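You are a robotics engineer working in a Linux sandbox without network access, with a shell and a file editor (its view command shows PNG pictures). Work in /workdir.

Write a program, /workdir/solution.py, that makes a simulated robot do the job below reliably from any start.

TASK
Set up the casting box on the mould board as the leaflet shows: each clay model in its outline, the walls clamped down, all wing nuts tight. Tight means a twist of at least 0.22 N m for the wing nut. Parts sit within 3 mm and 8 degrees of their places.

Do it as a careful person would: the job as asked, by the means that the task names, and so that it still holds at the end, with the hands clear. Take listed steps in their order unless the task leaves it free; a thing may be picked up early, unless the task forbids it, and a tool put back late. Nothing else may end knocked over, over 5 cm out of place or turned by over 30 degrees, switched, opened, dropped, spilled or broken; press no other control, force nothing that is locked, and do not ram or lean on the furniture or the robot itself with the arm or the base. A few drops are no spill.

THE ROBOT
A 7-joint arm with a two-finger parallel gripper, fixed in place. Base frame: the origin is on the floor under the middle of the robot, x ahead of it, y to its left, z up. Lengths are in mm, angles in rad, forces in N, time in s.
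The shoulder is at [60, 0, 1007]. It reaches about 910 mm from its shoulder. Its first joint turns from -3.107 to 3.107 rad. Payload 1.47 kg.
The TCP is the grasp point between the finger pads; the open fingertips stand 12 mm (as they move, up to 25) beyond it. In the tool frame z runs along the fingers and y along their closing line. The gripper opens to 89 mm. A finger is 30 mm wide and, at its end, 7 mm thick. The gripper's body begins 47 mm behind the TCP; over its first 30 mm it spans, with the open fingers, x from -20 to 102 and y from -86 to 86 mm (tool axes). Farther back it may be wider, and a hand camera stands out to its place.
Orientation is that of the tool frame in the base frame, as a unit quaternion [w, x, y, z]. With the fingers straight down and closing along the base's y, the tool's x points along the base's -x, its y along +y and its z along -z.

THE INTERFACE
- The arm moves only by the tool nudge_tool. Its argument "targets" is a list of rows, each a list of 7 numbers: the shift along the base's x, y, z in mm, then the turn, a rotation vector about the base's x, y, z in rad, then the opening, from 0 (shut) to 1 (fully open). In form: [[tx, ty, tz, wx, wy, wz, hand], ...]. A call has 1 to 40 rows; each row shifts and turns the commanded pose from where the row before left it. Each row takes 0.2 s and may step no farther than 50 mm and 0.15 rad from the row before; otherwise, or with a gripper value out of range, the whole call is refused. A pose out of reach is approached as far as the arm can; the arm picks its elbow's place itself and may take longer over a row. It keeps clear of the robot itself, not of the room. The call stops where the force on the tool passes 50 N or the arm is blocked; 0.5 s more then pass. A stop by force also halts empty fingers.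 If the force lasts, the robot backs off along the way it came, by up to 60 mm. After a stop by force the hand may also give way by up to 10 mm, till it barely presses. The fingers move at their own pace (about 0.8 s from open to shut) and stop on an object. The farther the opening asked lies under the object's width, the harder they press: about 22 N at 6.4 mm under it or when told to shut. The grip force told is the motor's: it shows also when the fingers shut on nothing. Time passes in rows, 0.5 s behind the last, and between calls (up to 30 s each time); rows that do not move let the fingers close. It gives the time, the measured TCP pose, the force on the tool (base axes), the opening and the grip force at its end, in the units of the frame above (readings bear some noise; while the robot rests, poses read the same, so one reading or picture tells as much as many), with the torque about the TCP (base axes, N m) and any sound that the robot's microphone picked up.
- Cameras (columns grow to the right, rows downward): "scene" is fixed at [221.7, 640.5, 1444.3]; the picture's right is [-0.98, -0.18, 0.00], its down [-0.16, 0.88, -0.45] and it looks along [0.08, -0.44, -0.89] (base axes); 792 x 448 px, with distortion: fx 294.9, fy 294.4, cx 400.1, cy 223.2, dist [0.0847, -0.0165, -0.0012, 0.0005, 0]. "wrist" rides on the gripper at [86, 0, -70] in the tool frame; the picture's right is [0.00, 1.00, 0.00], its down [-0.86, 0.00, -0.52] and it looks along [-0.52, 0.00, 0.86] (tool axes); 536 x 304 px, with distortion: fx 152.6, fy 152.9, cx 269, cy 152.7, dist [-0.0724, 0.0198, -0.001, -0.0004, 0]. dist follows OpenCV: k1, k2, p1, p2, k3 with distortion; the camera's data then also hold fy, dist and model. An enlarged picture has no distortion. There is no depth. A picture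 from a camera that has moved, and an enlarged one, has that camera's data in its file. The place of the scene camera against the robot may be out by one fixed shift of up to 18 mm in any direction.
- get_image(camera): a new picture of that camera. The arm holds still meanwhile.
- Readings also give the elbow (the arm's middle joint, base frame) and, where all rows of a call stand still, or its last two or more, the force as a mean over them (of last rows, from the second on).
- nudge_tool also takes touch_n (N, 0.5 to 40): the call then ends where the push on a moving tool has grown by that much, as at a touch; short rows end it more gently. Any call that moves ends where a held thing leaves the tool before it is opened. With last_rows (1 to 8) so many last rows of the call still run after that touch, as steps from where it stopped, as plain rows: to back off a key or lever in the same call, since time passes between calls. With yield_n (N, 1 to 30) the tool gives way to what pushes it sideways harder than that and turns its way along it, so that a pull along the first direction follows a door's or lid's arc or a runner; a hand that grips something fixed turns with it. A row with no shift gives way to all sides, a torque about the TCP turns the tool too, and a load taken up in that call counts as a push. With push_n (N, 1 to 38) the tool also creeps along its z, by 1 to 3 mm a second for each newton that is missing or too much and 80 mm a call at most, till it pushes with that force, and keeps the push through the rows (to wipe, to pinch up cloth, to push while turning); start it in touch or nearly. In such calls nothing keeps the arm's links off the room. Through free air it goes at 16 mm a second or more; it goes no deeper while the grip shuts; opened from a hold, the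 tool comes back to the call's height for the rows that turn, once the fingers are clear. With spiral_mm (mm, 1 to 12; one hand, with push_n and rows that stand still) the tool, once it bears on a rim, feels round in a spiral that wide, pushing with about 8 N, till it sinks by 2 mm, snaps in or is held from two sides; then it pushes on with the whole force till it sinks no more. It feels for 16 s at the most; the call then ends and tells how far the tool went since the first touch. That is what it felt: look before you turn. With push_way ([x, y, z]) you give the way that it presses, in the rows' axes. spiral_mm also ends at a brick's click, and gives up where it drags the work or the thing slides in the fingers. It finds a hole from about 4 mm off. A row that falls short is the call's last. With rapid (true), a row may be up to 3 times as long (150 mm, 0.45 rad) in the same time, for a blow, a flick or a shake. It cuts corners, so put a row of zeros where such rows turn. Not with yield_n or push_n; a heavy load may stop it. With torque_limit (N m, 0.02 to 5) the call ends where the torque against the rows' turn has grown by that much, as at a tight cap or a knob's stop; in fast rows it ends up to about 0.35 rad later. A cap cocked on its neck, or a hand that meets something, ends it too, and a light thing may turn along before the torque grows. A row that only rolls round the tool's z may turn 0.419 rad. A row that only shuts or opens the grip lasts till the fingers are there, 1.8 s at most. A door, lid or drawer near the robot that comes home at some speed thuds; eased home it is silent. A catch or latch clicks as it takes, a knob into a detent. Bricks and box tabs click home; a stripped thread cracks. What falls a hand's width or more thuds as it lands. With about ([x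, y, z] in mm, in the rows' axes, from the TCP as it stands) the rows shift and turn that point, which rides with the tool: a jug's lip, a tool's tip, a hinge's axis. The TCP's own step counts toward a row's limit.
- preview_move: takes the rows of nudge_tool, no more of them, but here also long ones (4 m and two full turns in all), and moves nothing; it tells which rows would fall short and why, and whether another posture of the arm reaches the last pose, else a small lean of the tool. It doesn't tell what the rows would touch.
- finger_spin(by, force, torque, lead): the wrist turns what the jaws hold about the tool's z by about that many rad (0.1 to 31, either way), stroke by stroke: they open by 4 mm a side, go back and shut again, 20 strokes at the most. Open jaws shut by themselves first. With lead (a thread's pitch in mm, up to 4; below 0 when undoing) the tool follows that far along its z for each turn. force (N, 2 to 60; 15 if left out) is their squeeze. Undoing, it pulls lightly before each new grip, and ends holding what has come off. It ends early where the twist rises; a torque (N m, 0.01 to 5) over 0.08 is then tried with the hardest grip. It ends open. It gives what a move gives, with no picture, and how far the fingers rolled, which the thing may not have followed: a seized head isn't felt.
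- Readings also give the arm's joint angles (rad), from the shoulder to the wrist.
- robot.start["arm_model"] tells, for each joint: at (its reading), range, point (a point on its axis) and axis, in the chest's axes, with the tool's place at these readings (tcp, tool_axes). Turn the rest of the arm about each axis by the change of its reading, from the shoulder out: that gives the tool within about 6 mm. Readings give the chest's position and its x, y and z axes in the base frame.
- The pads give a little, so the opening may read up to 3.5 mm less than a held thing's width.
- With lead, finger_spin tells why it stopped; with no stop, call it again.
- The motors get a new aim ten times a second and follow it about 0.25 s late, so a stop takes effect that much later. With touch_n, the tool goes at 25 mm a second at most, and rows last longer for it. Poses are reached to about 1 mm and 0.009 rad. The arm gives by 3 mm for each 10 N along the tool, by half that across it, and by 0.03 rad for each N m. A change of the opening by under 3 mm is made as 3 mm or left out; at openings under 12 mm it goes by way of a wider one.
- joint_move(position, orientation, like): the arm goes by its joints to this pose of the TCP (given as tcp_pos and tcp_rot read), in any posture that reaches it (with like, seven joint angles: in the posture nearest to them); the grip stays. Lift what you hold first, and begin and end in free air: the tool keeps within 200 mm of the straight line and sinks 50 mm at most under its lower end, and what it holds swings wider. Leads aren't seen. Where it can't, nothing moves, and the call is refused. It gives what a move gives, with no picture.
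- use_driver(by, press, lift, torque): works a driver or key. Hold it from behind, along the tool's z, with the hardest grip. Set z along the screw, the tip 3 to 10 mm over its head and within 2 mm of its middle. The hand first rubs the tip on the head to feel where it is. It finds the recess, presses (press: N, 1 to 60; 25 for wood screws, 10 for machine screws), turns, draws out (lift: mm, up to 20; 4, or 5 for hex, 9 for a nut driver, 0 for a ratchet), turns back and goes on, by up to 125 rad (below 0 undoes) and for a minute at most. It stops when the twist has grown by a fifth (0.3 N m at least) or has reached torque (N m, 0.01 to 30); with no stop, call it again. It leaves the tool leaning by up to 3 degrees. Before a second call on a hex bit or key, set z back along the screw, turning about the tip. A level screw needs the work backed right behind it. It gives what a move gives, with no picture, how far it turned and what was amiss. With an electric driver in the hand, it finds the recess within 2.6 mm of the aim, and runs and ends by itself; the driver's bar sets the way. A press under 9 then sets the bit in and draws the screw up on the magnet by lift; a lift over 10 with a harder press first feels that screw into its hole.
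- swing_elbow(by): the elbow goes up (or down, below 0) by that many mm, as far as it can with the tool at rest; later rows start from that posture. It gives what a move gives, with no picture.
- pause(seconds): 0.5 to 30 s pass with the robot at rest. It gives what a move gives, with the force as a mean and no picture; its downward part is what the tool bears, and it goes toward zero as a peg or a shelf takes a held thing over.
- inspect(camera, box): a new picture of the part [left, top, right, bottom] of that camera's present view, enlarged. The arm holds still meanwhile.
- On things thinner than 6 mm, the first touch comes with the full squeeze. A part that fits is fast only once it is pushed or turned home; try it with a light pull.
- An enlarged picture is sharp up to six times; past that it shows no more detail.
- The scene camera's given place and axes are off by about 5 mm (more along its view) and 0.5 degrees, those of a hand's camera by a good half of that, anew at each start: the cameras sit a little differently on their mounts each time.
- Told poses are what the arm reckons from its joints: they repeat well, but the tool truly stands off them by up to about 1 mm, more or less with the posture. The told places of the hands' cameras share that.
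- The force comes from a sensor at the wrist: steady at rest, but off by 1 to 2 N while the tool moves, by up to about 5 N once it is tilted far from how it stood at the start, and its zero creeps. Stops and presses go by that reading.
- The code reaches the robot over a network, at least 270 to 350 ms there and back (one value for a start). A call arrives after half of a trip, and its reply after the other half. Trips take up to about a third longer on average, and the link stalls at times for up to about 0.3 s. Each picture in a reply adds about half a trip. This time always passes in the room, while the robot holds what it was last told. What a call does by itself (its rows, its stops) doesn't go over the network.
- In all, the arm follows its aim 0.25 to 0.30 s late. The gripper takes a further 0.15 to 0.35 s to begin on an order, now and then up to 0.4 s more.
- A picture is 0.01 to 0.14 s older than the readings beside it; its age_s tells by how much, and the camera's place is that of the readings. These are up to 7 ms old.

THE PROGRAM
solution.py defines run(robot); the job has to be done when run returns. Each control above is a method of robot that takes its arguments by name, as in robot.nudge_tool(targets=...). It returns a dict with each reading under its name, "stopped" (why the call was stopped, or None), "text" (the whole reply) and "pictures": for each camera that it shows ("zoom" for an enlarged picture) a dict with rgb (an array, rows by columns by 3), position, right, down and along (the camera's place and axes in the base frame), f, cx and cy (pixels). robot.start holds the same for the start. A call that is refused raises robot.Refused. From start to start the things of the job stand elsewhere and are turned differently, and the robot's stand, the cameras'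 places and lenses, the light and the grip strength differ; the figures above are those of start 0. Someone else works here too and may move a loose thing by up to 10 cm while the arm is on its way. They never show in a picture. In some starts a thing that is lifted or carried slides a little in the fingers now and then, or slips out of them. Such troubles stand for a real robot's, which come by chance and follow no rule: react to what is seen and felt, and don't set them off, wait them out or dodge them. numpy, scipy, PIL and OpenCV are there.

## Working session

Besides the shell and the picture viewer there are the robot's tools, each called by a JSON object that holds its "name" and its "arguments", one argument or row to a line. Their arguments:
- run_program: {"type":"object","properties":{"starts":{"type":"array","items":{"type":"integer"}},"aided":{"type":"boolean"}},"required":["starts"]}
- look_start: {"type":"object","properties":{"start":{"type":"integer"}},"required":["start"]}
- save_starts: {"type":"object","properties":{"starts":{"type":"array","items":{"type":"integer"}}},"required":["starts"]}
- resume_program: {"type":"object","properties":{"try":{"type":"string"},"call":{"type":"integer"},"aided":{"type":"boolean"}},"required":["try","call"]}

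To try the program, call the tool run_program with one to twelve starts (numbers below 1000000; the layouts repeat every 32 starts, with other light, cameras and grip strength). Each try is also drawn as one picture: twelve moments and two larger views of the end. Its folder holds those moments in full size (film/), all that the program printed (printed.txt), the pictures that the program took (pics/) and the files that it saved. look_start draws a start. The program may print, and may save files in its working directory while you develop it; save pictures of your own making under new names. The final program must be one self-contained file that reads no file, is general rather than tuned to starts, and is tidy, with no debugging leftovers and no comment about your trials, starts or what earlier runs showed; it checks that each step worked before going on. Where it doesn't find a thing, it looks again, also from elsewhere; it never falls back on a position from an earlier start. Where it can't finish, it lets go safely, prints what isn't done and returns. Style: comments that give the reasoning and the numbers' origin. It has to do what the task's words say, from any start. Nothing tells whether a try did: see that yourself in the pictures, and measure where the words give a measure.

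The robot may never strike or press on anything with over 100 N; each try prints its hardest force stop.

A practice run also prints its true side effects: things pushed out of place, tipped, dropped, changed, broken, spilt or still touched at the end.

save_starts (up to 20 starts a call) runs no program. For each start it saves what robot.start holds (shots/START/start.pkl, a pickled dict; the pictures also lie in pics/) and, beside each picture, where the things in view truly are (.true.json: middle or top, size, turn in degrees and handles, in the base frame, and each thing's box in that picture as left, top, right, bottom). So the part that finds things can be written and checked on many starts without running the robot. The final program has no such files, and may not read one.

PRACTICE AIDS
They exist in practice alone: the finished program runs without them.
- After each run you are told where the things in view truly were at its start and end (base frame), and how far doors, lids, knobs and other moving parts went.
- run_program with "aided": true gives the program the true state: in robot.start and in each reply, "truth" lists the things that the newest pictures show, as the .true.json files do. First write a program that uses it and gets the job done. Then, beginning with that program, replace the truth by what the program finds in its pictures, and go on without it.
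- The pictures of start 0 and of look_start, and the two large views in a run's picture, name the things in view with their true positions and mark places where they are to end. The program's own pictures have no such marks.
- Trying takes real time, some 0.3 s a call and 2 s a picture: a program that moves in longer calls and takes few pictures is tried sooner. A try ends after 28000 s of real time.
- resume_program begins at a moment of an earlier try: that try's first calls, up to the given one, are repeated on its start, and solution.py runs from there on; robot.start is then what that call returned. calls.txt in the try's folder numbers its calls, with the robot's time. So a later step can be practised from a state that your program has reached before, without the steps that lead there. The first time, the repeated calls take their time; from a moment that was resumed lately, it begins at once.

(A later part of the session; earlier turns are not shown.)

```bash
cd /workdir && cat dev/p1.py dev/p2.py
```

```text
import contextlib
import functools
import itertools

import cv2
import numpy as np
from scipy import fft, ndimage, optimize
from scipy.spatial.transform import Rotation

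# ---------------------------------------------------------------------------
# Poses are 4 x 4 matrices; lengths are in mm, angles in rad.
# ---------------------------------------------------------------------------
UP = np.array([0.0, 0.0, 1.0])


def pose(p=(0, 0, 0), turn=(0, 0, 0)):
    """The pose at p, turned by the rotation vector turn."""
    T = np.eye(4)
    T[:3, :3] = Rotation.from_rotvec(turn).as_matrix()
    T[:3, 3] = p
    return T


def flat(x, y, z, yaw=0.0):
    return pose((x, y, z), (0, 0, yaw))


def inv(T):
    return np.linalg.inv(T)


def apply(T, points):
    return np.asarray(points, float) @ T[:3, :3].T + T[:3, 3]


def rotvec(T):
    return Rotation.from_matrix(T[:3, :3]).as_rotvec()


def yaw_of(T):
    return np.arctan2(T[1, 0], T[0, 0])


def lean_of(T):
    """The angle between a pose's z axis and the vertical."""
    return np.arccos(np.clip(T[2, 2], -1, 1))


def wrap(angle, period=2 * np.pi):
    return (angle + period / 2) % period - period / 2


def unit(v):
    v = np.asarray(v, float)
    return v / np.maximum(np.linalg.norm(v, axis=-1, keepdims=True), 1e-9)


def shifted(T, shift):
    """T moved by a shift in the outer frame."""
    return pose(shift) @ T


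def turned(point, turn):
    """The turn by a rotation vector about a point."""
    return pose(point, turn) @ pose(-point)


def box(points, T, margin):
    """The corners of a box round points that are given in the frame T."""
    return apply(T, list(itertools.product(*zip(points.min(0) - margin, points.max(0) + margin))))


def stepped(T, step, axes):
    """T shifted by step[:3] and turned about its origin by step[3:], both given in axes."""
    out = T.copy()
    out[:3, :3] = Rotation.from_rotvec(axes @ step[3:]).as_matrix() @ T[:3, :3]
    out[:3, 3] += axes @ step[:3]
    return out


def difference(T, start, axes):
    """The step that leads from start to T (the inverse of stepped)."""
    return np.r_[axes.T @ (T[:3, 3] - start[:3, 3]), axes.T @ rotvec(T @ inv(start))]


# ---------------------------------------------------------------------------
# Shapes: unions of convex prisms, with the edges that a camera can see.
# ---------------------------------------------------------------------------
def oval(x, y, a, b=None, sides=40):
    t = np.linspace(0, 2 * np.pi, sides, endpoint=False)
    return np.c_[x + a * np.cos(t), y + (b or a) * np.sin(t)]


def rect(x0, x1, y0, y1):
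    return np.array([[x0, y0], [x1, y0], [x1, y1], [x0, y1]], float)


def mirrored(*polygons):
    """The polygons and their mirror images across x = 0."""
    return [np.array(p, float) * (s, 1) for p in polygons for s in (1, -1)]


# Stands a prism that is drawn in x and y up, so that its drawing lies in x and z.
STANDING = pose(turn=(np.pi / 2, 0, 0))


class Shape:
    lines = False

    def __init__(self, prisms, holes=(), step=1.5, bevel=0.0):
        """prisms: (convex polygon, from z, to z[, frame]); holes: rims as (x, y, z, radius, facing).

        The edges are sampled every step mm. bevel is how far rounding sets an edge back.
        """
        self.hulls, self.corners, samples = [], [], []
        for polygon, z0, z1, *frame in prisms:
            samples.append(self._add_prism(np.array(polygon, float), z0, z1, *frame or [np.eye(4)], step))
        samples = np.vstack(samples)
        point, _, face_a, face_b = np.split(samples[:, :12], 4, axis=1)
        # An edge that lies inside the union or flush in a neighbour's face doesn't show.
        buried = self.holds(point + 0.2 * face_a - 0.1 * face_b) | self.holds(point + 0.2 * face_b - 0.1 * face_a)
        samples[:, :3] -= bevel * unit(face_a + face_b) * samples[:, 12:]
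        samples = [samples[~buried]]
        for x, y, z, radius, facing in holes:
            t = np.linspace(0, 2 * np.pi, 28, endpoint=False)
            out = np.c_[np.cos(t), np.sin(t), 0 * t]
            face = np.tile(facing * UP, (len(t), 1))
            samples.append(np.c_[(x, y, z) + radius * out, np.cross(UP, out), face, face, 1 + 0 * t])
        samples = np.vstack(samples)
        self.point, self.tangent, self.face_a, self.face_b = np.split(samples[:, :12], 4, axis=1)
        self.sharp = samples[:, 12] > 0
        self.bevel = bevel
        self.vertices = np.vstack(self.corners)
        self.middle = (self.vertices.min(0) + self.vertices.max(0)) / 2
        self.radius = np.linalg.norm(self.vertices - self.middle, axis=1).max()
        marks = np.linspace(self.vertices.min(0), self.vertices.max(0), 19)[1::2]
        lattice = np.array(list(itertools.product(*marks.T)))
        self.inner = lattice[self.holds(lattice)]

    def _add_prism(self, a, z0, z1, frame, step):
        if cv2.contourArea(a.astype(np.float32), True) < 0:
            a = a[::-1]
        low, high = (np.c_[a, np.full(len(a), z)] for z in (z0, z1))
        side = unit(np.cross(np.roll(low, -1, 0) - low, UP))
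        edges = []
        for i in range(len(a)):
            j = (i + 1) % len(a)
            # Sides that meet at under 25 degrees stand for one curved face.
            edges += [(low[i], low[j], side[i], -UP, 1), (high[i], high[j], side[i], UP, 1),
                      (low[j], high[j], side[i], side[j], side[i] @ side[j] < 0.9)]
        samples = []
        for p, q, face_a, face_b, sharp in edges:
            n = max(1, round(np.linalg.norm(q - p) / step))
            points = apply(frame, p + (np.arange(n)[:, None] + 0.5) / n * (q - p))
            ways = np.array([unit(q - p), face_a, face_b]) @ frame[:3, :3].T
            samples.append(np.c_[points, np.tile(np.r_[ways.ravel(), sharp], (n, 1))])
        normals = np.vstack([side, UP, -UP]) @ frame[:3, :3].T
        self.hulls.append((normals, (normals * apply(frame, np.vstack([low, high[0], low[0]]))).sum(1)))
        self.corners.append(apply(frame, np.vstack([low, high])))
        return np.vstack(samples)

    def holds(self, points):
        return np.any([(points @ normals.T < offsets).all(1) for normals, offsets in self.hulls], axis=0)

    def hides(self, points, eye, margin):
        """Which points the shape, grown by margin, hides from the eye (all in its own frame)."""
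        ray, hidden = eye - points, np.zeros(len(points), bool)
        if (np.linalg.norm(np.cross(unit(ray), self.middle - eye), axis=1) > self.radius + 2).all():
            return hidden
        for normals, offsets in self.hulls:
            rate = ray @ normals.T + 1e-9
            cut = (offsets + margin - points @ normals.T) / rate
            enter = np.where(rate < 0, cut, 0).max(1).clip(0)
            hidden |= np.where(rate > 0, cut, 1).min(1).clip(None, 1) > enter
        return hidden

    def edges_from(self, eye):
        """Indices of the edge samples that show from a point in the shape's own frame."""
        ray = eye - self.point
        front_a, front_b = (ray * self.face_a).sum(1) > 0, (ray * self.face_b).sum(1) > 0
        seen = np.flatnonzero(np.where(self.sharp, front_a | front_b, front_a != front_b))
        return seen[~self.hides(self.point[seen], eye, -0.15 - self.bevel)]

    def edges_seen(self, T, picture, screens=()):
        """Indices of the edge samples that show in a picture with the shape at T."""
        if not picture.shows(apply(T, self.point), 4).any():
            return np.zeros(0, int)
        seen = self.edges_from(apply(inv(T), picture.eye))
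        return seen[picture.sees(apply(T, self.point[seen]), screens)]


# ---------------------------------------------------------------------------
# Pictures, and fitting shapes to the edges in them.
# ---------------------------------------------------------------------------
def told_camera(data):
    T = np.eye(4)
    u, _, v = np.linalg.svd(np.array([data["right"], data["down"], data["along"]]).T)
    T[:3, :3], T[:3, 3] = u @ v, data["position"]
    return T


class Picture:
    def __init__(self, data, correction=np.eye(4), screens=(), white=None):
        """correction: the camera's true pose in the frame of its told pose. screens: the fingers.

        white: the tone in which this camera shows the board.
        """
        self.rgb, self.screens, self.white = data["rgb"], list(screens), white
        self.f = np.array([data["f"], data.get("fy", data["f"])])
        self.centre = np.array([data["cx"], data["cy"]]) - 0.5    # told from the first pixel's corner
        self.dist = data.get("dist")
        self.told = told_camera(data)
        self.correct(correction)
        # The square root evens out the contrast of edges in light and in shade.
        self.tone = cv2.GaussianBlur(np.sqrt(self.rgb.astype(np.float32) + 8), (0, 0), 0.9)
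        # A slope under this is no edge. Most of a picture is plain, so its median roughness is the camera's grain.
        self.faint = max(0.08, 2.5 * np.median(np.linalg.norm(np.diff(self.tone, 2, axis=0), axis=2)))
        self._tensors = {}

    def correct(self, correction):
        self.camera = self.told @ correction
        self.eye = self.camera[:3, 3]

    def local(self, points):
        return (points - self.eye) @ self.camera[:3, :3]

    def project(self, points):
        X = self.local(np.asarray(points, float))
        xy = X[..., :2] / np.maximum(X[..., 2:], 1e-3)
        if self.dist is not None:
            k1, k2, p1, p2, k3 = self.dist
            x, y = xy[..., 0].clip(-4, 4), xy[..., 1].clip(-4, 4)
            r2 = x * x + y * y
            k = 1 + r2 * (k1 + r2 * (k2 + r2 * k3))
            k = np.where(r2 < 5, k, 9)    # the lens polynomial means nothing far outside the view
            xy = np.stack([x * k + 2 * p1 * x * y + p2 * (r2 + 2 * x * x),
                           y * k + 2 * p2 * x * y + p1 * (r2 + 2 * y * y)], -1)
        return xy * self.f + self.centre

    def shows(self, points, border=0):
        uv = self.project(points)
        size = np.array(self.rgb.shape[1::-1])
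        return (self.local(points)[..., 2] > 5) & (uv >= border).all(-1) & (uv <= size - 1 - border).all(-1)

    def sees(self, points, screens):
        """Indices of the points in view. screens: things, as (shape, pose), that may stand in the way."""
        seen = np.flatnonzero(self.shows(points, 4))
        for shape, place in self.screens + list(screens):
            seen = seen[~shape.hides(apply(inv(place), points[seen]), apply(inv(place), self.eye), 0.7)]
        return seen

    def pixels_per_mm(self, points):
        return self.f[0] / self.local(points)[..., 2]

    def sample(self, image, pixels):
        uv = pixels.astype(np.float32)
        return cv2.remap(image, uv[..., 0], uv[..., 1], cv2.INTER_LINEAR, borderMode=cv2.BORDER_REPLICATE)

    def across(self, points, tangents):
        """The pixels of edge points and the edges' normals in the picture."""
        uv = self.project(points)
        return uv, unit(self.project(points + 0.2 * tangents) - uv)[:, ::-1] * (1, -1)

    def edge_score(self, pixels, normals, blur):
        """From 0 to 1: how well the picture, blurred by so many pixels, shows an edge with this normal."""
        blur = max(1, round(blur))
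        if blur not in self._tensors:
            tone = cv2.GaussianBlur(self.tone, (0, 0), blur)
            gx, gy = (cv2.Sobel(tone, -1, i, 1 - i, scale=blur / 8) for i in (1, 0))
            self._tensors[blur] = np.dstack([(gx * gx).sum(2), (gx * gy).sum(2), (gy * gy).sum(2)])
        xx, xy, yy = np.moveaxis(self.sample(self._tensors[blur], pixels), -1, 0)
        nx, ny = normals.T
        over = xx * nx * nx + 2 * xy * nx * ny + yy * ny * ny
        strength = (np.sqrt(over.clip(0)) - 1.5 * np.sqrt((xx + yy - over).clip(0))).clip(0)
        return strength / (strength + 0.3)

    def find_edges(self, points, tangents, reach, lines=False):
        """Looks reach mm to both sides of predicted edge points (or of thin dark lines).

        Returns the pixels found, the normals, and a weight from 0 to 1 for each.
        """
        uv, normals = self.across(points, tangents)
        span = np.maximum(reach * self.pixels_per_mm(points), 2.0)
        steps = np.arange(-np.ceil(span.max()) - 2, np.ceil(span.max()) + 2.1, 0.5)
        middles = [self.project(points + along * tangents)[:, None] for along in (-0.6, 0, 0.6)]
        profile = np.mean([self.sample(self.tone, m + steps[:, None] * normals[:, None]) for m in middles], axis=0)
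        if lines:
            strength = ndimage.gaussian_filter1d(profile.mean(2), 2.0, axis=1, order=2).clip(0) * 16
        else:
            strength = np.linalg.norm(np.gradient(profile, axis=1), axis=2) * 2
        left, mid, right = strength[:, :-2], strength[:, 1:-1], strength[:, 2:]
        near = np.exp(-(steps[1:-1] / span[:, None]) ** 2) * (np.abs(steps[1:-1]) <= span[:, None])
        merit = (mid >= left) & (mid > right) & (mid > self.faint)
        merit = merit * mid / (mid + 0.4) * near
        best = (np.arange(len(uv)), merit.argmax(1))
        left, mid, right = left[best], mid[best], right[best]
        offset = steps[1:-1][best[1]] + 0.25 * (right - left) / np.maximum(2 * mid - left - right, 1e-6)
        weight = np.where(merit[best] > 0, mid / (mid + 2.5 * self.faint), 0)
        return uv + np.where(weight > 0, offset, 0)[:, None] * normals, normals, weight


class Fit:
    """A fitted pose. support: the share of the edges in view that were found where it puts them."""

    def __init__(self, T, support, count):
        self.T, self.support, self.count = T, support, count


def refine(shape, T, pictures, spread, axes=np.eye(3), expected=None, screens=(),
           reaches=(2.5, 1.8, 1.2, 0.8, 0.6, 0.5)):
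    """Gauss-Newton fit of a shape's edges, starting at T and searching ever less far.

    spread: how far the pose may be from expected (three shifts and three turns, in axes).
    """
    expected = T if expected is None else expected
    nudges = np.diag([0.1] * 3 + [0.002] * 3)
    support = count = 0
    for reach in reaches:
        matches = []
        for picture in pictures:
            seen = shape.edges_seen(T, picture, screens)
            if len(seen):
                points = apply(T, shape.point[seen])
                found = picture.find_edges(points, shape.tangent[seen] @ T[:3, :3].T, reach, shape.lines)
                matches.append((picture, shape.point[seen], picture.pixels_per_mm(points), *found))
        if not matches:
            return Fit(T, 0, 0)

        def misses(T):
            return np.concatenate([((p.project(apply(T, points)) - uv) * normals).sum(1) / scale
                                   for p, points, scale, uv, normals, _ in matches])

        trust = np.concatenate([m[-1] for m in matches])
        for _ in range(2):
            miss = misses(T)
            J = np.array([(misses(stepped(T, n, axes)) - miss) / n.sum() for n in nudges]).T
            # Neighbouring samples share their errors, so each counts as good to 0.5 mm only.
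            weight = trust / (1 + (miss / (0.4 * reach)) ** 2) / 0.5 ** 2
            prior = 1 / np.square(spread)
            step = -np.linalg.solve(J.T * weight @ J + np.diag(prior),
                                    J.T @ (weight * miss) + prior * difference(T, expected, axes))
            T = stepped(T, step, axes)
        # An edge counts as found within 0.45 mm, or within a pixel where those are coarser.
        slack = np.maximum(0.45, 1 / np.concatenate([m[2] for m in matches]))
        support, count = np.mean((trust > 0.3) & (np.abs(misses(T)) < slack)), len(trust)
    return Fit(T, support, count)


def sweep(shape, poses, shifts, pictures, blur, screens=(), keep=3):
    """Tries each pose with each shift on pictures blurred by blur mm; gives the best poses, shifted."""
    results = []
    for T in poses:
        total, count = np.zeros(len(shifts)), 0
        for picture in pictures:
            seen = shape.edges_seen(T, picture, screens)
            seen = seen[::max(1, len(seen) // 120)]
            if len(seen):
                points = apply(T, shape.point[seen])
                _, normals = picture.across(points, shape.tangent[seen] @ T[:3, :3].T)
                scale = picture.pixels_per_mm(points).mean()
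                total += picture.edge_score(picture.project(points + shifts[:, None]), normals, blur * scale).sum(1)
                count += len(seen)
        results.append((total.max() / (count + 10), shifted(T, shifts[total.argmax()])))
    return [T for _, T in sorted(results, key=lambda r: -r[0])[:keep]]


def grid(a, b, half_a, half_b, step):
    """Shifts along the directions a and b."""
    i, j = np.meshgrid(*(step * np.arange(-int(h / step), int(h / step) + 1) for h in (half_a, half_b)))
    return i.reshape(-1, 1) * np.asarray(a, float) + j.reshape(-1, 1) * np.asarray(b, float)


# ---------------------------------------------------------------------------
# The kit. Its sizes were measured in close-ups from the hand camera.
# Board frame: origin in the middle of its top, x along the long grooves,
# y toward the row of animals.
# ---------------------------------------------------------------------------
BOARD_HALF, BOARD_THICK = (142.0, 137.0), 18.0
GROOVE_X, GROOVE_Y, GROOVE_HALF, GROOVE_DEPTH = 100.0, 72.0, 5.25, 6.0
STUD_Y, STUD_TOP = 118.0, 84.2
STUDS = [(sx * GROOVE_X, sy * STUD_Y) for sy in (1, -1) for sx in (-1, 1)]
MODEL_THICK, WALL_HEIGHT, BAR_THICK, WASHER_THICK = 12.0, 52.0, 12.0, 8.0
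RELIEF = 5.0    # snouts, eyes and pads stand 4 to 6 mm proud of a model's face
SLOT, TAB = 10.7, 18.65    # the widths of a wall's slots, and of the tabs between them and its ends
WALL_TOP = WALL_HEIGHT - GROOVE_DEPTH
NUT_HEIGHT, NUT_SPAN, NUT_HUB = 21.0, 42.0, 8.0
PITCH = 1.25    # the studs are M8
THREAD_START = 7.7    # a nut slides down its stud until it is this far above its washer


def leaf_outline():
    t = np.linspace(-1, 1, 25)[:-1]
    half = np.c_[12.8 * (1 - t * t) ** 0.75, 22.8 * t]
    return [np.vstack([half, -half])]


# Each model's place on the board and the convex pieces of its outline.
MODELS = {
    "owl": ((-60, 32), [oval(0, -6, 17), oval(0, 9, 16, 11)] + mirrored([(15.6, 23.6), (15.4, 11), (5.2, 18)])),
    "bear": ((0, 32), [oval(0, -3, 19, 17)] + mirrored(oval(14, 13, 7, sides=24))),
    "pig": ((60, 32), [oval(0, -2, 19, 17)] + mirrored([(19.8, 19.6), (17.4, 4), (4.3, 13)])),
    "paw": ((-60, -32), [oval(0, -6.2, 17, 14), rect(-12, 12, 0, 13)]
            + mirrored(oval(14.8, 5.6, 6.7, 7.8, 24), oval(6, 14.7, 6.2, 6.9, 24))),
    "heart": ((0, -32), [np.array([(0, -20.9), (18, -0.1), (0, 7), (-18, -0.1)])] + mirrored(oval(9.5, 7, 11))),
    "leaf": ((60, -32), leaf_outline()),
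}
# Two pegs in each outline go into two holes in the model's back.
PEG_PLACES = {"owl": ((0, 10), (0, -10)), "bear": ((9, -2), (-9, -2)), "pig": ((7, 6), (-7, -7)),
              "paw": ((-7, 5), (7, -8)), "heart": ((7, 3), (-7, 3)), "leaf": ((0, 7), (0, -7))}


def wall_shape(half_length, slot, slots_up):
    """A 9 mm board with two slots, half its height deep and chamfered at their mouths."""
    a, b, c, h = slot - SLOT / 2, slot + SLOT / 2, 2.0, WALL_HEIGHT
    pieces = [np.array([(-a, 0), (a, 0), (a, h - c), (a - c, h), (c - a, h), (-a, h - c)]),
              rect(-half_length, half_length, 0, 25.4)]
    pieces += mirrored([(b, 0), (half_length, 0), (half_length, h), (b + c, h), (b, h - c)])
    return Shape([(p if slots_up else (0, h) + p * (1, -1), -4.5, 4.5, STANDING) for p in pieces],
                 step=2.0, bevel=0.3)


def bar_shape():
    t = np.linspace(0, np.pi / 2, 6)
    corner = np.c_[128.5 + 4.5 * np.cos(t), 7.5 + 4.5 * np.sin(t)]
    outline = np.vstack([corner, corner[::-1] * (-1, 1), -corner, corner[::-1] * (1, -1)])
    return Shape([(outline, 0, BAR_THICK)], [(s * STUD_Y, 0, BAR_THICK, 4.75, 1) for s in (1, -1)],
                 step=2.5, bevel=0.15)


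def nut_shape():
    """The origin is in the middle of the hub's foot, the wings spread along x."""
    wing = [(7, 1), (12.1, 2), (NUT_SPAN / 2, 9.9), (NUT_SPAN / 2, NUT_HEIGHT), (12.9, NUT_HEIGHT), (7, 11)]
    return Shape([(oval(0, 0, NUT_HUB, sides=28), 0, 10.9)] + [(w, -2, 2, STANDING) for w in mirrored(wing)],
                 [(0, 0, 0, 4.25, -1), (0, 0, 10.9, 4.25, 1)], step=1.0, bevel=0.15)


def board_shape():
    def fields(half, groove):
        return [(-half, -groove - GROOVE_HALF), (GROOVE_HALF - groove, groove - GROOVE_HALF),
                (groove + GROOVE_HALF, half)]

    x, y = BOARD_HALF
    prisms = [(rect(-x, x, -y, y), -BOARD_THICK, -GROOVE_DEPTH)]
    prisms += [(rect(*a, *b), -BOARD_THICK, 0) for a in fields(x, GROOVE_X) for b in fields(y, GROOVE_Y)]
    return Shape(prisms, step=3.0, bevel=0.3)


SHAPES = {name: Shape([(p, 0, MODEL_THICK) for p in pieces]) for name, (_, pieces) in MODELS.items()}
SHAPES.update({
    "long wall": wall_shape(124.0, GROOVE_X, True),
    "short wall": wall_shape(96.0, GROOVE_Y, False),
    "bar": bar_shape(),
    "washer": Shape([(oval(0, 0, 11), 0, WASHER_THICK)], [(0, 0, WASHER_THICK, 4.6, 1), (0, 0, 0, 4.6, -1)],
                    bevel=0.3),
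    "nut": nut_shape(),
    # The leaflet is an A3 sheet on a card stand, leaning back by 25 degrees.
    "leaflet": Shape([([(-97, 0), (97, 0), (29, 269)], -210, 210, flat(0, 0, 0, np.pi / 2) @ STANDING)], step=5.0),
    "tub": Shape([(oval(0, 0, 62), 0, 102), (oval(0, 0, 66.5), 102, 113)], step=4.0),
})
BOARD = board_shape()
PEGS = Shape([(oval(*np.add(place, peg), 2.6, sides=8), 0, 7)
              for name, (place, _) in MODELS.items() for peg in PEG_PLACES[name]], step=7)
RACK = Shape([(rect(-57, 57, -88, 88), 0, 17)], step=50)
# A stud ends in a 1 mm chamfer.
STUD = Shape([(oval(0, 0, 3.95, sides=20), 0, STUD_TOP - 1)], [(0, 0, STUD_TOP, 3.0, 1)], step=2.0)


class Outlines:
    """The lines printed on the board, which run 1.5 mm outside the models. They are fitted like a shape."""
    lines = True

    def __init__(self):
        points, tangents = [], []
        for name, (place, _) in MODELS.items():
            shape = SHAPES[name]
            foot = np.flatnonzero(shape.face_b[:, 2] < -0.5)
            line = shape.point[foot] + 1.5 * shape.face_a[foot]
            clear = np.linalg.norm(line[:, None] - shape.point[foot], axis=2).min(1) > 1.45
            points.append(line[clear] + (*place, 0))
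            tangents.append(shape.tangent[foot][clear])
        self.point, self.tangent = np.vstack(points), np.vstack(tangents)

    def edges_seen(self, T, picture, screens=()):
        return np.flatnonzero(picture.shows(apply(T, self.point), 4))


OUTLINES = Outlines()

# Colours against the white of the board, as logarithms: red over green, blue over green, brightness.
COLOURS = {
    "table": (-0.16, 0.18, -0.8), "board": (0, 0, -0.1), "owl": (0.03, -0.06, -0.6), "bear": (0.38, -0.26, -0.95),
    "pig": (0.28, -0.04, -0.45), "paw": (0.02, -0.025, -0.3), "heart": (0.72, -0.18, -1), "leaf": (-0.16, -0.31, -0.85),
    "long wall": (0.17, -0.26, -0.7), "short wall": (0.24, -0.21, -0.9), "bar": (-0.59, 0.44, -0.8),
    "washer": (-0.02, 0.04, -1.5), "nut": (0.23, -0.85, -1),
}

# The places of the parts in the board frame, in the leaflet's order.
KIT = {name: [flat(*place, 0)] for name, (place, _) in MODELS.items()}
KIT.update({
    "long wall": [flat(0, side * GROOVE_Y, -GROOVE_DEPTH) for side in (1, -1)],
    "short wall": [flat(side * GROOVE_X, 0, -GROOVE_DEPTH, np.pi / 2) for side in (1, -1)],
    "bar": [flat(side * GROOVE_X, 0, WALL_TOP, np.pi / 2) for side in (1, -1)],
    "washer": [flat(x, y, WALL_TOP + BAR_THICK) for x, y in STUDS],
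    "nut": [flat(x, y, WALL_TOP + BAR_THICK + WASHER_THICK) for x, y in STUDS],
})
```

```bash
cd /workdir && cat dev/p3.py dev/p4.py
```

```text
# ---------------------------------------------------------------------------
# The hand and the arm.
# ---------------------------------------------------------------------------
FULL_GAP = 88.7
FINGERS_DOWN = pose(turn=(0, np.pi, 0))
STILL = np.zeros(6)    # a row that doesn't move


def tip_length(gap):
    """How far the fingertips stand beyond the TCP: they swing on 55 mm links, from 12 out to 25 mm."""
    return np.sqrt(55.0 ** 2 - (gap / 2 - 8.9) ** 2) - 30.0


def box_points(x, y, z, step):
    """Points on the faces of a box, at most step apart."""
    axes = [np.linspace(a, b, int(abs(b - a) / step) + 2) for a, b in (x, y, z)]
    points = np.stack(np.meshgrid(*axes), -1).reshape(-1, 3)
    return points[(np.isclose(points, points.min(0)) | np.isclose(points, points.max(0))).any(1)]


def finger_boxes(gap):
    """A finger is 32 mm wide, 7 mm thick over its last 18 mm and 12 mm thick above."""
    tip = tip_length(gap)
    return [((-16, 16), (side * gap / 2, side * (gap / 2 + thick)), (tip - top, tip - bottom))
            for side in (1, -1) for thick, bottom, top in ((7, 0, 18), (12, 18, 45))]


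@functools.lru_cache(None)
def finger_shape(gap):
    links = rect(-16, 16, -gap / 2 - 42, gap / 2 + 42), tip_length(gap) - 90, tip_length(gap) - 45
    return Shape([(rect(*x, *y), *z) for x, y, z in finger_boxes(gap)] + [links], step=20)


@functools.lru_cache(None)
def finger_points(*gaps):
    return np.vstack([box_points(*box, 3.0) for gap in gaps for box in finger_boxes(gap)])


@functools.lru_cache(None)
def body_points(gap):
    """The rest of the hand in the tool frame, as measured in pictures of it."""
    tip = tip_length(gap)
    boxes = [((-22, 22), (-51, 51), (-90, -47)), ((-37, 37), (-51, 51), (-190, -90)),
             ((-57, -34), (-30, 30), (-120, -78)),    # the cable box
             ((69, 107), (-19, 19), (-103, -64)), ((37, 90), (-10, 10), (-150, -95))]    # camera and bracket
    boxes += [((-14, 14), (side * gap / 2, side * (gap / 2 + out)), (tip - 90, tip - above))    # the links
              for side in (1, -1) for out, above in ((20, 42), (31, 56), (42, 68))]
    return np.vstack([box_points(*box, 10.0) for box in boxes])


# The last links, in the tool frame with the wrist at 0: the sixth joint lies 247 mm behind
# the TCP and 76 mm toward the robot.
WRIST_POINTS = np.vstack([box_points((-45, 45), (-45, 45), (-290, -190), 12.0),
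                          box_points((-121, -45), (-75, 75), (-292, -202), 12.0)])


class Failed(Exception):
    """A step didn't work."""


class Arm:
    def __init__(self, robot):
        self.robot = robot
        self._read(robot.start)
        self.aim = self.T
        self.hand = min(1.0, self.gap / FULL_GAP)
        model, chest = robot.start["arm_model"], np.array(robot.start["chest position"])
        self.zero, self.limits = np.array(model["at"]), np.array(model["range"])
        self.points, self.axes = np.array(model["point"]) + chest, unit(model["axis"])
        self.shoulder = self.points[0]
        self.home = pose(np.array(model["tcp"]) + chest)
        self.home[:3, :3] = Rotation.from_matrix(np.array(model["tool_axes"]).T).as_matrix()

    def _read(self, reply):
        w, x, y, z = reply["tcp_rot"]
        self.T = pose(reply["tcp_pos"], Rotation.from_quat([x, y, z, w]).as_rotvec())
        self.gap, self.joints = reply["finger_gap"], np.array(reply["joint angles"])
        self.force, self.torque = np.array(reply["force"]), np.array(reply["wrist_torque"])
        self.stopped, self.text = reply["stopped"], reply["text"]
        return reply

    def call(self, control, **arguments):
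        try:
            return self._read(getattr(self.robot, control)(**arguments))
        except self.robot.Refused as refusal:
            raise Failed(f"the robot refused a move ({refusal})") from refusal

    # A tool pose is described by the bearing, radius and height of the TCP about the shoulder,
    # the wrist's angle, and the lean from the vertical. Paths that are straight in these
    # keep the same distance from the robot and never cross the wrist's end stop.
    def polar(self, T):
        x, y = T[:2, 3] - self.shoulder[:2]
        bearing, axis = np.arctan2(y, x), np.cross(-UP, T[:3, 2])
        lean = unit(axis) * np.arctan2(np.linalg.norm(axis), -T[2, 2])
        yaw = yaw_of(pose(turn=-lean) @ T @ FINGERS_DOWN)
        return np.r_[bearing, np.hypot(x, y), T[2, 3], wrap(bearing - yaw - np.pi), lean[:2]]

    def cartesian(self, polar):
        bearing, radius, z, wrist, *lean = polar
        x, y = self.shoulder[:2] + radius * np.array([np.cos(bearing), np.sin(bearing)])
        return pose((x, y, z), (*lean, 0)) @ flat(0, 0, 0, bearing - wrist - np.pi) @ FINGERS_DOWN

    def radius(self, point):
        return np.linalg.norm(point[:2] - self.shoulder[:2])

    def posture(self, T):
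        """The joints for a tool pose with the elbow straight up (third joint at 0); None if out of reach."""
        bearing, radius, _, wrist, *_ = self.polar(T)
        bend = np.interp(radius, (200, 700), (2.9, 0.9))
        q = np.array([bearing, 1.35 - 0.6 * bend, 0, bend, 0, 1.0, wrist])
        for _ in range(25):
            turns = Rotation.from_rotvec(self.axes * (q - self.zero)[:, None]).as_matrix()
            chain, axes, points = np.eye(4), [], []
            for R, axis, point in zip(turns, self.axes, self.points):
                axes.append(chain[:3, :3] @ axis)
                points.append(apply(chain, point))
                chain = chain @ np.vstack([np.c_[R, point - R @ point], (0, 0, 0, 1)])
            tool = chain @ self.home
            # Lengths count in units of 300 mm, about a link, to be of a size with the angles.
            error = difference(T, tool, np.eye(3)) / (300, 300, 300, 1, 1, 1)
            if np.linalg.norm(error) < 1e-3:
                inside = (q > self.limits[:, 0] + 0.02).all() and (q < self.limits[:, 1] - 0.02).all()
                return q if inside and q[3] > 0.6 else None    # the arm is stretched straight at 0.4
            J = np.c_[np.cross(axes, tool[:3, 3] - points) / 300, axes].T
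            J[:, 2] = 0
            q = q + np.clip(J.T @ np.linalg.solve(J @ J.T + 1e-3 * np.eye(6), error), -0.4, 0.4)
        return None

    def path(self, start, target, step=45.0, turn=0.135):
        """The poses after start on the way to target."""
        a, b = self.polar(start), self.polar(target)
        b[0] = a[0] + wrap(b[0] - a[0])
        length = np.linalg.norm(target[:3, 3] - start[:3, 3])
        if length < 80 and np.linalg.norm(rotvec(target @ inv(start))) < 0.3:
            way = difference(target, start, np.eye(3))
            n = int(max(length / step, np.linalg.norm(way[3:]) / turn)) + 1
            return [stepped(start, way * (i + 1) / n, np.eye(3)) for i in range(n)]
        d = b - a
        length = np.linalg.norm([d[0] * max(a[1], b[1]), d[1], d[2]])
        n = int(max(length / step, np.hypot(d[0] - d[3], 1.5 * np.linalg.norm(d[4:])) / turn) * 1.05) + 1
        return [self.cartesian(a + d * (i + 1) / n) for i in range(n)]

    def rows(self, steps, gaps=None, **options):
        """Runs steps of the commanded pose, each with its own opening if gaps are given."""
        hands = np.clip(np.divide(gaps, FULL_GAP), 0, 1) if gaps else [self.hand] * len(steps)
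        rows = [[*map(float, step), float(hand)] for step, hand in zip(steps, hands)]
        for i in range(0, len(rows), 40):
            self.call("nudge_tool", targets=rows[i:i + 40], **options)
            self.hand = rows[i:i + 40][-1][6]
            if self.stopped:
                self.aim = self.T
                break
            for row in rows[i:i + 40]:
                self.aim = stepped(self.aim, np.array(row[:6]), np.eye(3))

    def follow(self, poses, rest=2, **options):
        """Moves through the poses; rest rows at the end let the lagging motors arrive."""
        steps = [difference(b, a, np.eye(3)) for a, b in zip([self.aim] + poses, poses)]
        self.rows(steps + [STILL] * rest, **options)

    def move(self, target, step=45.0, turn=0.135, **options):
        self.follow(self.path(self.aim, target, step, turn), **options)

    def error(self, target):
        way = difference(target, self.T, np.eye(3))
        return np.linalg.norm(way[:3]), np.linalg.norm(way[3:])

    def settle(self):
        """At rest in free air the tool is where it was told to go, give or take 0.5 mm: this keeps aim true."""
        self.aim = stepped(self.aim, 0.3 * difference(self.T, self.aim, np.eye(3)), np.eye(3))

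    def set_gap(self, gap):
        self.rows([STILL] * 2, [gap] * 2)

    def straighten(self, target):
        """Goes to target by the joints, ending with the elbow over the arm's plane."""
        q = self.posture(target)
        if q is not None:
            x, y, z, w = Rotation.from_matrix(target[:3, :3]).as_quat()
            with contextlib.suppress(Failed):    # the posture only helps, so a refusal does no harm
                self.call("joint_move", position=target[:3, 3].tolist(), orientation=[w, x, y, z], like=q.tolist())
                self.aim = self.T


# ---------------------------------------------------------------------------
# Finding the board, and calibrating the hand camera on it.
# ---------------------------------------------------------------------------
TABLE_HEIGHTS = (710.0, 740.0, 770.0)    # what work tables measure; the board's size tells the true one


def plan_view(picture, image, frame, half, step):
    """The image as it lies on the xy plane of a frame, and its pixels per mm there (0 out of view)."""
    x, y = np.meshgrid(*(np.arange(-h, h + 0.01, step) for h in half))
    points = apply(frame, np.dstack([x, y, 0 * x]))
    return picture.sample(image, picture.project(points)), picture.shows(points, 2) * picture.pixels_per_mm(points)


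def spot_board(picture, around, reach):
    """The best match of a white plate with four grey grooves in a wide picture: (correlation, pose)."""
    step, half = 5.0, 215.0
    whiteness = np.sqrt(picture.rgb.min(2).astype(np.float32))
    x, y = np.meshgrid(*[np.arange(-half, half + 0.01, step / 2)] * 2)
    best = (-1.0, None)
    for z in np.add(TABLE_HEIGHTS, BOARD_THICK):
        view, seen = plan_view(picture, whiteness, flat(*around[:2], z), [reach + half] * 2, step)
        view = np.where(seen, view, np.median(whiteness)).astype(np.float32)
        for yaw in np.radians(np.arange(0, 180, 4)):
            u, v = np.abs(x * np.cos(yaw) + y * np.sin(yaw)), np.abs(y * np.cos(yaw) - x * np.sin(yaw))
            beyond = np.maximum(u - BOARD_HALF[0], v - BOARD_HALF[1])
            groove = (np.abs(u - GROOVE_X) < GROOVE_HALF) | (np.abs(v - GROOVE_Y) < GROOVE_HALF)
            plate = cv2.GaussianBlur((beyond < 0) * (1 - 0.5 * groove), (0, 0), 1)[::2, ::2]
            area = beyond[::2, ::2] < 14    # the plate and a dark rim of table round it
            plate = (plate - plate[area].mean()) * area
            match, mean, square = (cv2.matchTemplate(image, kernel.astype(np.float32), cv2.TM_CCORR)
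                                   for image, kernel in ((view, plate), (view, area / area.sum()),
                                                         (view * view, area / area.sum())))
            match /= np.linalg.norm(plate) * np.sqrt(area.sum() * (square - mean * mean).clip(1))
            _, score, _, cell = cv2.minMaxLoc(match)
            if score > best[0]:
                best = score, flat(*(around[:2] + step * np.array(cell) - reach), z, yaw)
    return best


def fit_outlines(picture, guesses, reach):
    """The board's pose as one close picture shows it, if it lies within reach of one of the guesses."""
    shifts = grid((1, 0, 0), (0, 1, 0), reach, reach, 1.5)
    fits = [refine(OUTLINES, T, [picture], (8, 8, 15, 0.02, 0.02, 0.1), reaches=(3.5, 2.5, 1.8, 1.2, 0.8, 0.6))
            for T in sweep(OUTLINES, guesses, shifts, [picture], 1.0, keep=4)]
    return max(fits, key=lambda fit: fit.support)


def white_of(picture, board):
    """The board's tone. Its hue is taken only where the light doesn't burn it out."""
    points = apply(board, grid((1, 0, 0), (0, 1, 0), GROOVE_X + 6, GROOVE_Y + 6, 2))
    tones = picture.sample(picture.tone, picture.project(points)[None])[0]
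    hues = tones / tones.mean(1, keepdims=True)
    return np.median(hues[tones.max(1) < np.sqrt(240)], axis=0) * np.median(tones)


def calibrate(pictures, boards):
    """The camera's correction and the board's pose with which all pictures agree.

    boards: the board's pose as each picture shows it without a correction.
    """
    start = flat(*np.mean([T[:3, 3] for T in boards], axis=0), yaw_of(boards[0]))
    matches = []
    for picture, T in zip(pictures, boards):
        points = apply(T, OUTLINES.point)
        uv, normals, weight = picture.find_edges(points, OUTLINES.tangent @ T[:3, :3].T, 0.6, lines=True)
        good = (weight > 0.3) & picture.shows(points, 4)
        matches.append((picture, OUTLINES.point[good], uv[good],
                        normals[good] / picture.pixels_per_mm(points[good])[:, None]))

    def unpack(x):
        return pose(x[:3], x[3:6]), stepped(start, x[6:], np.eye(3))

    def misses(x):
        correction, board = unpack(x)
        out = []
        for picture, points, uv, normals in matches:
            picture.correct(correction)
            out.append(((picture.project(apply(board, points)) - uv) * normals).sum(1))
        return np.concatenate(out)

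    # The board lies level: its two tilts stay at 0.
    free = np.delete(np.eye(12), (9, 10), axis=1) * ([1] * 3 + [0.01] * 3 + [1] * 3 + [0.01])
    solution = optimize.least_squares(lambda x: misses(free @ x), np.zeros(10), loss="soft_l1", f_scale=0.3)
    return (*unpack(free @ solution.x), np.sqrt(np.mean(misses(free @ solution.x) ** 2)))


# ---------------------------------------------------------------------------
# Finding things that rest on a level surface: their outlines are matched against
# a plan view of the pictures' edges, and the best matches are fitted in full.
# ---------------------------------------------------------------------------
PLAN_STEP = 1.5


class Rest:
    """One way for a shape to rest on a surface at z = 0, centred on the z axis."""

    def __init__(self, kind, turn=np.eye(4), period=2 * np.pi, level=None, prop=0.0):
        """period: the turn about the vertical after which it looks the same.

        level: the height of the edges to match, if it isn't that of most edges that show from above.
        prop: the height of a bump that it rocks on.
        """
        shape, R = SHAPES[kind], turn[:3, :3]
        x, y, _ = apply(turn, shape.middle)
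        self.T = shifted(turn, (-x, -y, prop - apply(turn, shape.vertices)[:, 2].min()))
        self.tilt = 0.003 + prop / shape.radius / 2
        if level == 0:
            edges = np.flatnonzero(shape.point[:, 2] < 0.1)
        else:
            edges = shape.edges_from(apply(inv(self.T), (1, 2, 5000)))
            edges = edges[np.maximum(shape.face_a[edges] @ R[2], shape.face_b[edges] @ R[2]) > 0.05]
        points, tangents = apply(self.T, shape.point[edges]), shape.tangent[edges] @ R.T
        self.level = 2 * round(np.median(points[:, 2]) / 2) if level is None else level
        near = (np.abs(points[:, 2] - self.level) < 8) & (np.abs(tangents[:, 2]) < 0.7)
        self.points = points[near] @ (1, 1j, 0)
        self.ways = np.exp(2j * np.angle(tangents[near] @ (1, 1j, 0)))
        # Turns are tried so finely that the outline's tips move by 3 mm.
        self.yaws = np.linspace(0, period, int(period * np.abs(self.points).max() / 3) + 1, endpoint=False)


def shadow(things, eye, frame, half, step=PLAN_STEP, rim=1.5):
    """The cells of a plan view that things cover as seen from the eye, with a rim round them."""
    mask = np.zeros([int((2 * h + 0.01) / step) + 1 for h in half[::-1]], np.uint8)
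    to_frame = inv(frame)
    eye = apply(to_frame, eye)
    for shape, T in things:
        for corners in shape.corners:
            corners = apply(to_frame @ T, corners)
            flattened = eye[:2] + (corners - eye)[:, :2] * eye[2] / (eye[2] - corners[:, 2:]).clip(20)
            cv2.fillConvexPoly(mask, cv2.convexHull(np.round((flattened + half) / step).astype(np.int32)), 1)
    return cv2.dilate(mask, np.ones((2 * round(rim / step) + 1,) * 2, np.uint8)) > 0


def edge_field(pictures, frame, half, known):
    """The edges on a frame's plane as complex numbers: strength from 0 to 1, and twice their direction."""
    total, weights = 0, 1e-9
    for picture in pictures:
        tone, scale = plan_view(picture, picture.tone, frame, half, PLAN_STEP)
        gx, gy = (cv2.Sobel(tone, -1, i, 1 - i, scale=1 / 8) for i in (1, 0))
        field = ((gy - 1j * gx) ** 2).sum(2)
        strength = np.sqrt(np.abs(field)) + 1e-6
        # Where pictures overlap, the one with the finest pixels counts most.
        weight = scale ** 4 * ~shadow(picture.screens + known, picture.eye, frame, half)
        total, weights = total + weight * field / strength / (strength + 0.3), weights + weight
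    return ndimage.gaussian_filter(total / weights, 0.8).astype(np.complex64)


class Search:
    """Looks for shapes on the plane of a frame, within half (x, y) of its origin, beside the known things."""

    def __init__(self, pictures, frame, half, known):
        self.pictures, self.frame, self.half = pictures, frame, np.array(half, float)
        # What lies under the plane is background.
        self.known = [(shape, T) for shape, T in known if apply(T, shape.vertices)[:, 2].max() > frame[2, 3] + 1]
        self.spectra = {}

    def matches(self, rest, keep):
        """The poses at which the outline matches best, with their scores."""
        if rest.level not in self.spectra:
            field = edge_field(self.pictures, self.frame @ flat(0, 0, rest.level), self.half, self.known)
            self.spectra[rest.level] = fft.fft2(field, [fft.next_fast_len(n) for n in field.shape])
        spectrum = self.spectra[rest.level]
        best, best_yaw = np.zeros(spectrum.shape, np.float32), np.zeros(spectrum.shape, np.float32)
        for yaw in rest.yaws:
            cells = np.round(-rest.points * np.exp(1j * yaw) / PLAN_STEP)
            template = np.zeros_like(spectrum)
            np.add.at(template, (cells.imag.astype(int) % best.shape[0], cells.real.astype(int) % best.shape[1]),
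                      np.conj(rest.ways * np.exp(2j * yaw)) / len(cells))
            score = fft.ifft2(fft.fft2(template) * spectrum).real
            best_yaw[score > best] = yaw
            best = np.maximum(best, score)
        found = []
        for _ in range(keep):
            _, score, _, (x, y) = cv2.minMaxLoc(best)
            place = flat(*(PLAN_STEP * np.array((x, y)) - self.half), 0, best_yaw[y, x])
            found.append((score, self.frame @ place @ rest.T))
            # A long thing also matches all along itself.
            axes = int(max(6, rest.points.real.max() / 2.5) / PLAN_STEP), int(5 / PLAN_STEP)
            cv2.ellipse(best, (x, y), axes, float(np.degrees(best_yaw[y, x])), 0, 360, 0, -1)
        return [(score, T) for score, T in found if score > 0.08]

    def find(self, kind, rests, keep):
        """The best matches of a kind of thing, as (merit, fitted pose, the picture that shows it best).

        The merit adds half the match's score to the fit's support: the true thing gets 0.8 to 1.3.
        """
        shape, fits = SHAPES[kind], []
        for rest in rests:
            for score, T in self.matches(rest, keep):
                picture = max(self.pictures, key=lambda p: len(shape.edges_seen(T, p, self.known)) ** 2
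                              * p.pixels_per_mm(T[:3, 3]))
                fit = refine(shape, T, [picture], (5, 5, 0.3 + 20 * rest.tilt, rest.tilt, rest.tilt, 0.2),
                             screens=self.known, reaches=(3.5, 2.5, 1.8, 1.2, 0.8, 0.6))
                place = fit.T @ inv(rest.T)
                T = flat(*place[:2, 3], self.frame[2, 3], yaw_of(place)) @ rest.T
                # A thing of which less than half is in view can't be told from a look-alike.
                in_view = min(1, 2 * fit.count / len(shape.edges_from(apply(inv(T), picture.eye))))
                fits.append((fit.support * in_view + score / 2, T, picture))
        return fits


@functools.lru_cache(32)
def coloured(picture, name, slack=0.0):
    """1 where a pixel is nearer to the named colour than to any other, give or take slack.

    Brightness counts little, as shade changes it twenty times more than it changes the hue.
    """
    r, g, b = np.moveaxis(2 * np.log(picture.tone / picture.white), -1, 0)
    distances = {key: np.sqrt((r - g - red) ** 2 + (b - g - blue) ** 2 + (((r + g + b) / 3 - bright) / 20) ** 2)
                 for key, (red, blue, bright) in COLOURS.items()}
    return (distances[name] <= np.min(list(distances.values()), axis=0) + slack).astype(np.float32)


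def colour_share(picture, kind, T, screens):
    """How much of a part at T has its kind's colour in the picture."""
    points = apply(T, SHAPES[kind].inner)
    points = points[picture.sees(points, screens)]
    return picture.sample(coloured(picture, kind, 0.05), picture.project(points)[None]).mean() if len(points) else 0


class Patches:
    """Where plan views show a kind's colour that the known things don't account for.

    A cell counts for the thing if it has the colour and against it if it hasn't. It doesn't count if it
    lies off the table, or in a thing that looks alike, or in another thing that might hide the one sought.
    """

    def __init__(self, kind, pictures, frame, half, ground, alike, others):
        self.shape, self.frame, self.half, self.views = SHAPES[kind], frame, np.array(half, float), []
        self.step = np.clip(max(half) / 120, 0.5, PLAN_STEP)
        for picture in pictures:
            colour, seen = plan_view(picture, coloured(picture, kind), frame, half, self.step)
            eye = picture.eye
            telling = (seen > 0) & self.shadow(ground + others, eye) & ~self.shadow(alike + picture.screens, eye, 3)
            # Blur and glints rob a thing of colour more often than they lend it to its surroundings.
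            self.views.append((eye, np.where(colour > 0.5, 1, (self.shadow(others, eye) - 1) / 2) * telling))

    def shadow(self, things, eye, rim=0):
        return shadow(things, eye, self.frame, self.half, self.step, rim)

    def spots(self):
        """The middles of the patches, those nearest to the thing's size first."""
        size, found = 0.6 * np.prod(np.sort(np.ptp(self.shape.vertices, axis=0))[1:]) / self.step ** 2, []
        for _, cells in self.views:
            _, _, stats, middles = cv2.connectedComponentsWithStats(ndimage.binary_opening(cells > 0).astype(np.uint8))
            found += zip(np.abs(np.log(stats[1:, cv2.CC_STAT_AREA] / size)), middles[1:] * self.step - self.half)
        return [apply(self.frame, (*middle, 0)) for misfit, middle in sorted(found, key=lambda f: f[0]) if misfit < 2.3]

    def covered(self, T):
        """The counts of the cells that the thing covers at T."""
        return np.concatenate([cells[self.shadow([(self.shape, T)], eye)] for eye, cells in self.views])

    def fit(self, reach):
        """The pose, with its middle within reach (x, y, z) of the frame's origin, that covers the patches best."""
        def unpack(x):
            return self.frame @ pose(x[:3], Rotation.from_euler("ZYX", x[3:]).as_rotvec()) @ pose(-self.shape.middle)

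        bounds = [(-limit, limit) for limit in (*reach, np.pi, np.pi / 2, np.pi)]
        return unpack(optimize.differential_evolution(lambda x: -self.covered(unpack(x)).sum(), bounds, maxiter=100,
                                                      tol=0, polish=False, seed=0).x)


def peg_tone(picture, name, T):
    """How bright the brighter of a model's peg places is against its surroundings, with the model's frame at T."""
    ring = np.c_[oval(0, 0, 1, sides=12), np.zeros(12)]

    def tone(place, radius):
        pixels = picture.project(apply(T, (*place, 0) + radius * ring))
        return np.median(picture.sample(picture.tone, pixels[None]).mean(2))

    return max(tone(place, 1.2) / tone(place, 5) for place in PEG_PLACES[name])


def bare_share(picture, name, board):
    """How much of a model's printed outline shows with the same bare board on both its sides."""
    own = np.abs(OUTLINES.point - KIT[name][0][:3, 3]).max(1) < 30
    rows = OUTLINES.point[own] + np.multiply.outer((-2.5, 0, 2.5), np.cross(OUTLINES.tangent[own], UP))
    left, line, right = picture.sample(picture.tone, picture.project(apply(board, rows))).mean(2)
    return np.mean((line < 0.93 * np.minimum(left, right)) & (np.abs(left / right - 1) < 0.06))


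# A nut that lies on its side rolls onto one wing, by 14.7 degrees. One that has fallen
# may also lie on both wing tips and the hub's rim, with its axis dipping by 32.7 degrees.
NUT_DIP = 0.57
RESTS = {name: [Rest(name, period=np.pi if name == "leaf" else 2 * np.pi)] for name in MODELS}
RESTS.update({
    "long wall": [Rest("long wall", period=np.pi)],
    "short wall": [Rest("short wall", period=np.pi)],
    "bar": [Rest("bar", period=np.pi)],
    "washer": [Rest("washer", period=0)],
    "nut": [Rest("nut", pose(turn=(0, roll, 0)) @ STANDING) for roll in (0.257, -0.257)]
           + [Rest("nut", period=np.pi, level=16),    # midway between the tops of hub and wings
              Rest("nut", pose(turn=(NUT_DIP, 0, 0)) @ STANDING)],
    "leaflet": [Rest("leaflet", flat(0, 0, 0, yaw), np.pi, level=0) for yaw in (0, np.pi)],
    "tub": [Rest("tub", period=0, level=0)],
})
# Further ways in which a part may lie after a fall.
OVERTURNED = pose((0, 0, MODEL_THICK), (0, np.pi, 0))
FALLEN = {name: [Rest(name, OVERTURNED, prop=RELIEF)] for name in MODELS}
FALLEN.update({kind: [Rest(kind, flat(0, 0, 0, yaw) @ STANDING, np.pi) for yaw in (0, np.pi)]
               for kind in ("long wall", "short wall")})
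FALLEN["washer"] = [Rest("washer", STANDING, np.pi, level=16)]
TWO_FACED = ("bar", "washer")    # these are the same either way up
# A nut may also stand on its wings and a bar on its narrow side, from where they have to be toppled.
AWKWARD = {"nut": [Rest("nut", OVERTURNED, np.pi, level=18)], "bar": [Rest("bar", STANDING, np.pi)]}


def righting(kind, T):
    """The turn that brings a part at T to its nearest rest.

    The more work a rest leaves to do, the farther away it counts: by 0.5 rad if fallen, by 1.2 on a rim.
    """
    twins = [(1, 1, 1), (-1, -1, 1)] + [(1, 1, -1)] * (kind in TWO_FACED)
    rests = RESTS[kind] + FALLEN.get(kind, []) * (kind != "washer")
    ups = [(rest.T[2, :3] * twin, 0.5 * (rest not in RESTS[kind])) for rest in rests for twin in twins]
    ups += [(unit(T[2, :3] * (1, 1, 0)), 1.2)] * (kind in (*MODELS, "washer"))
    up, _ = min(ups, key=lambda up: np.arccos(np.clip(T[2, :3] @ up[0], -1, 1)) + up[1])
    up = T[:3, :3] @ up
    return unit(np.cross(up, UP)) * np.arccos(min(up[2], 1))
```

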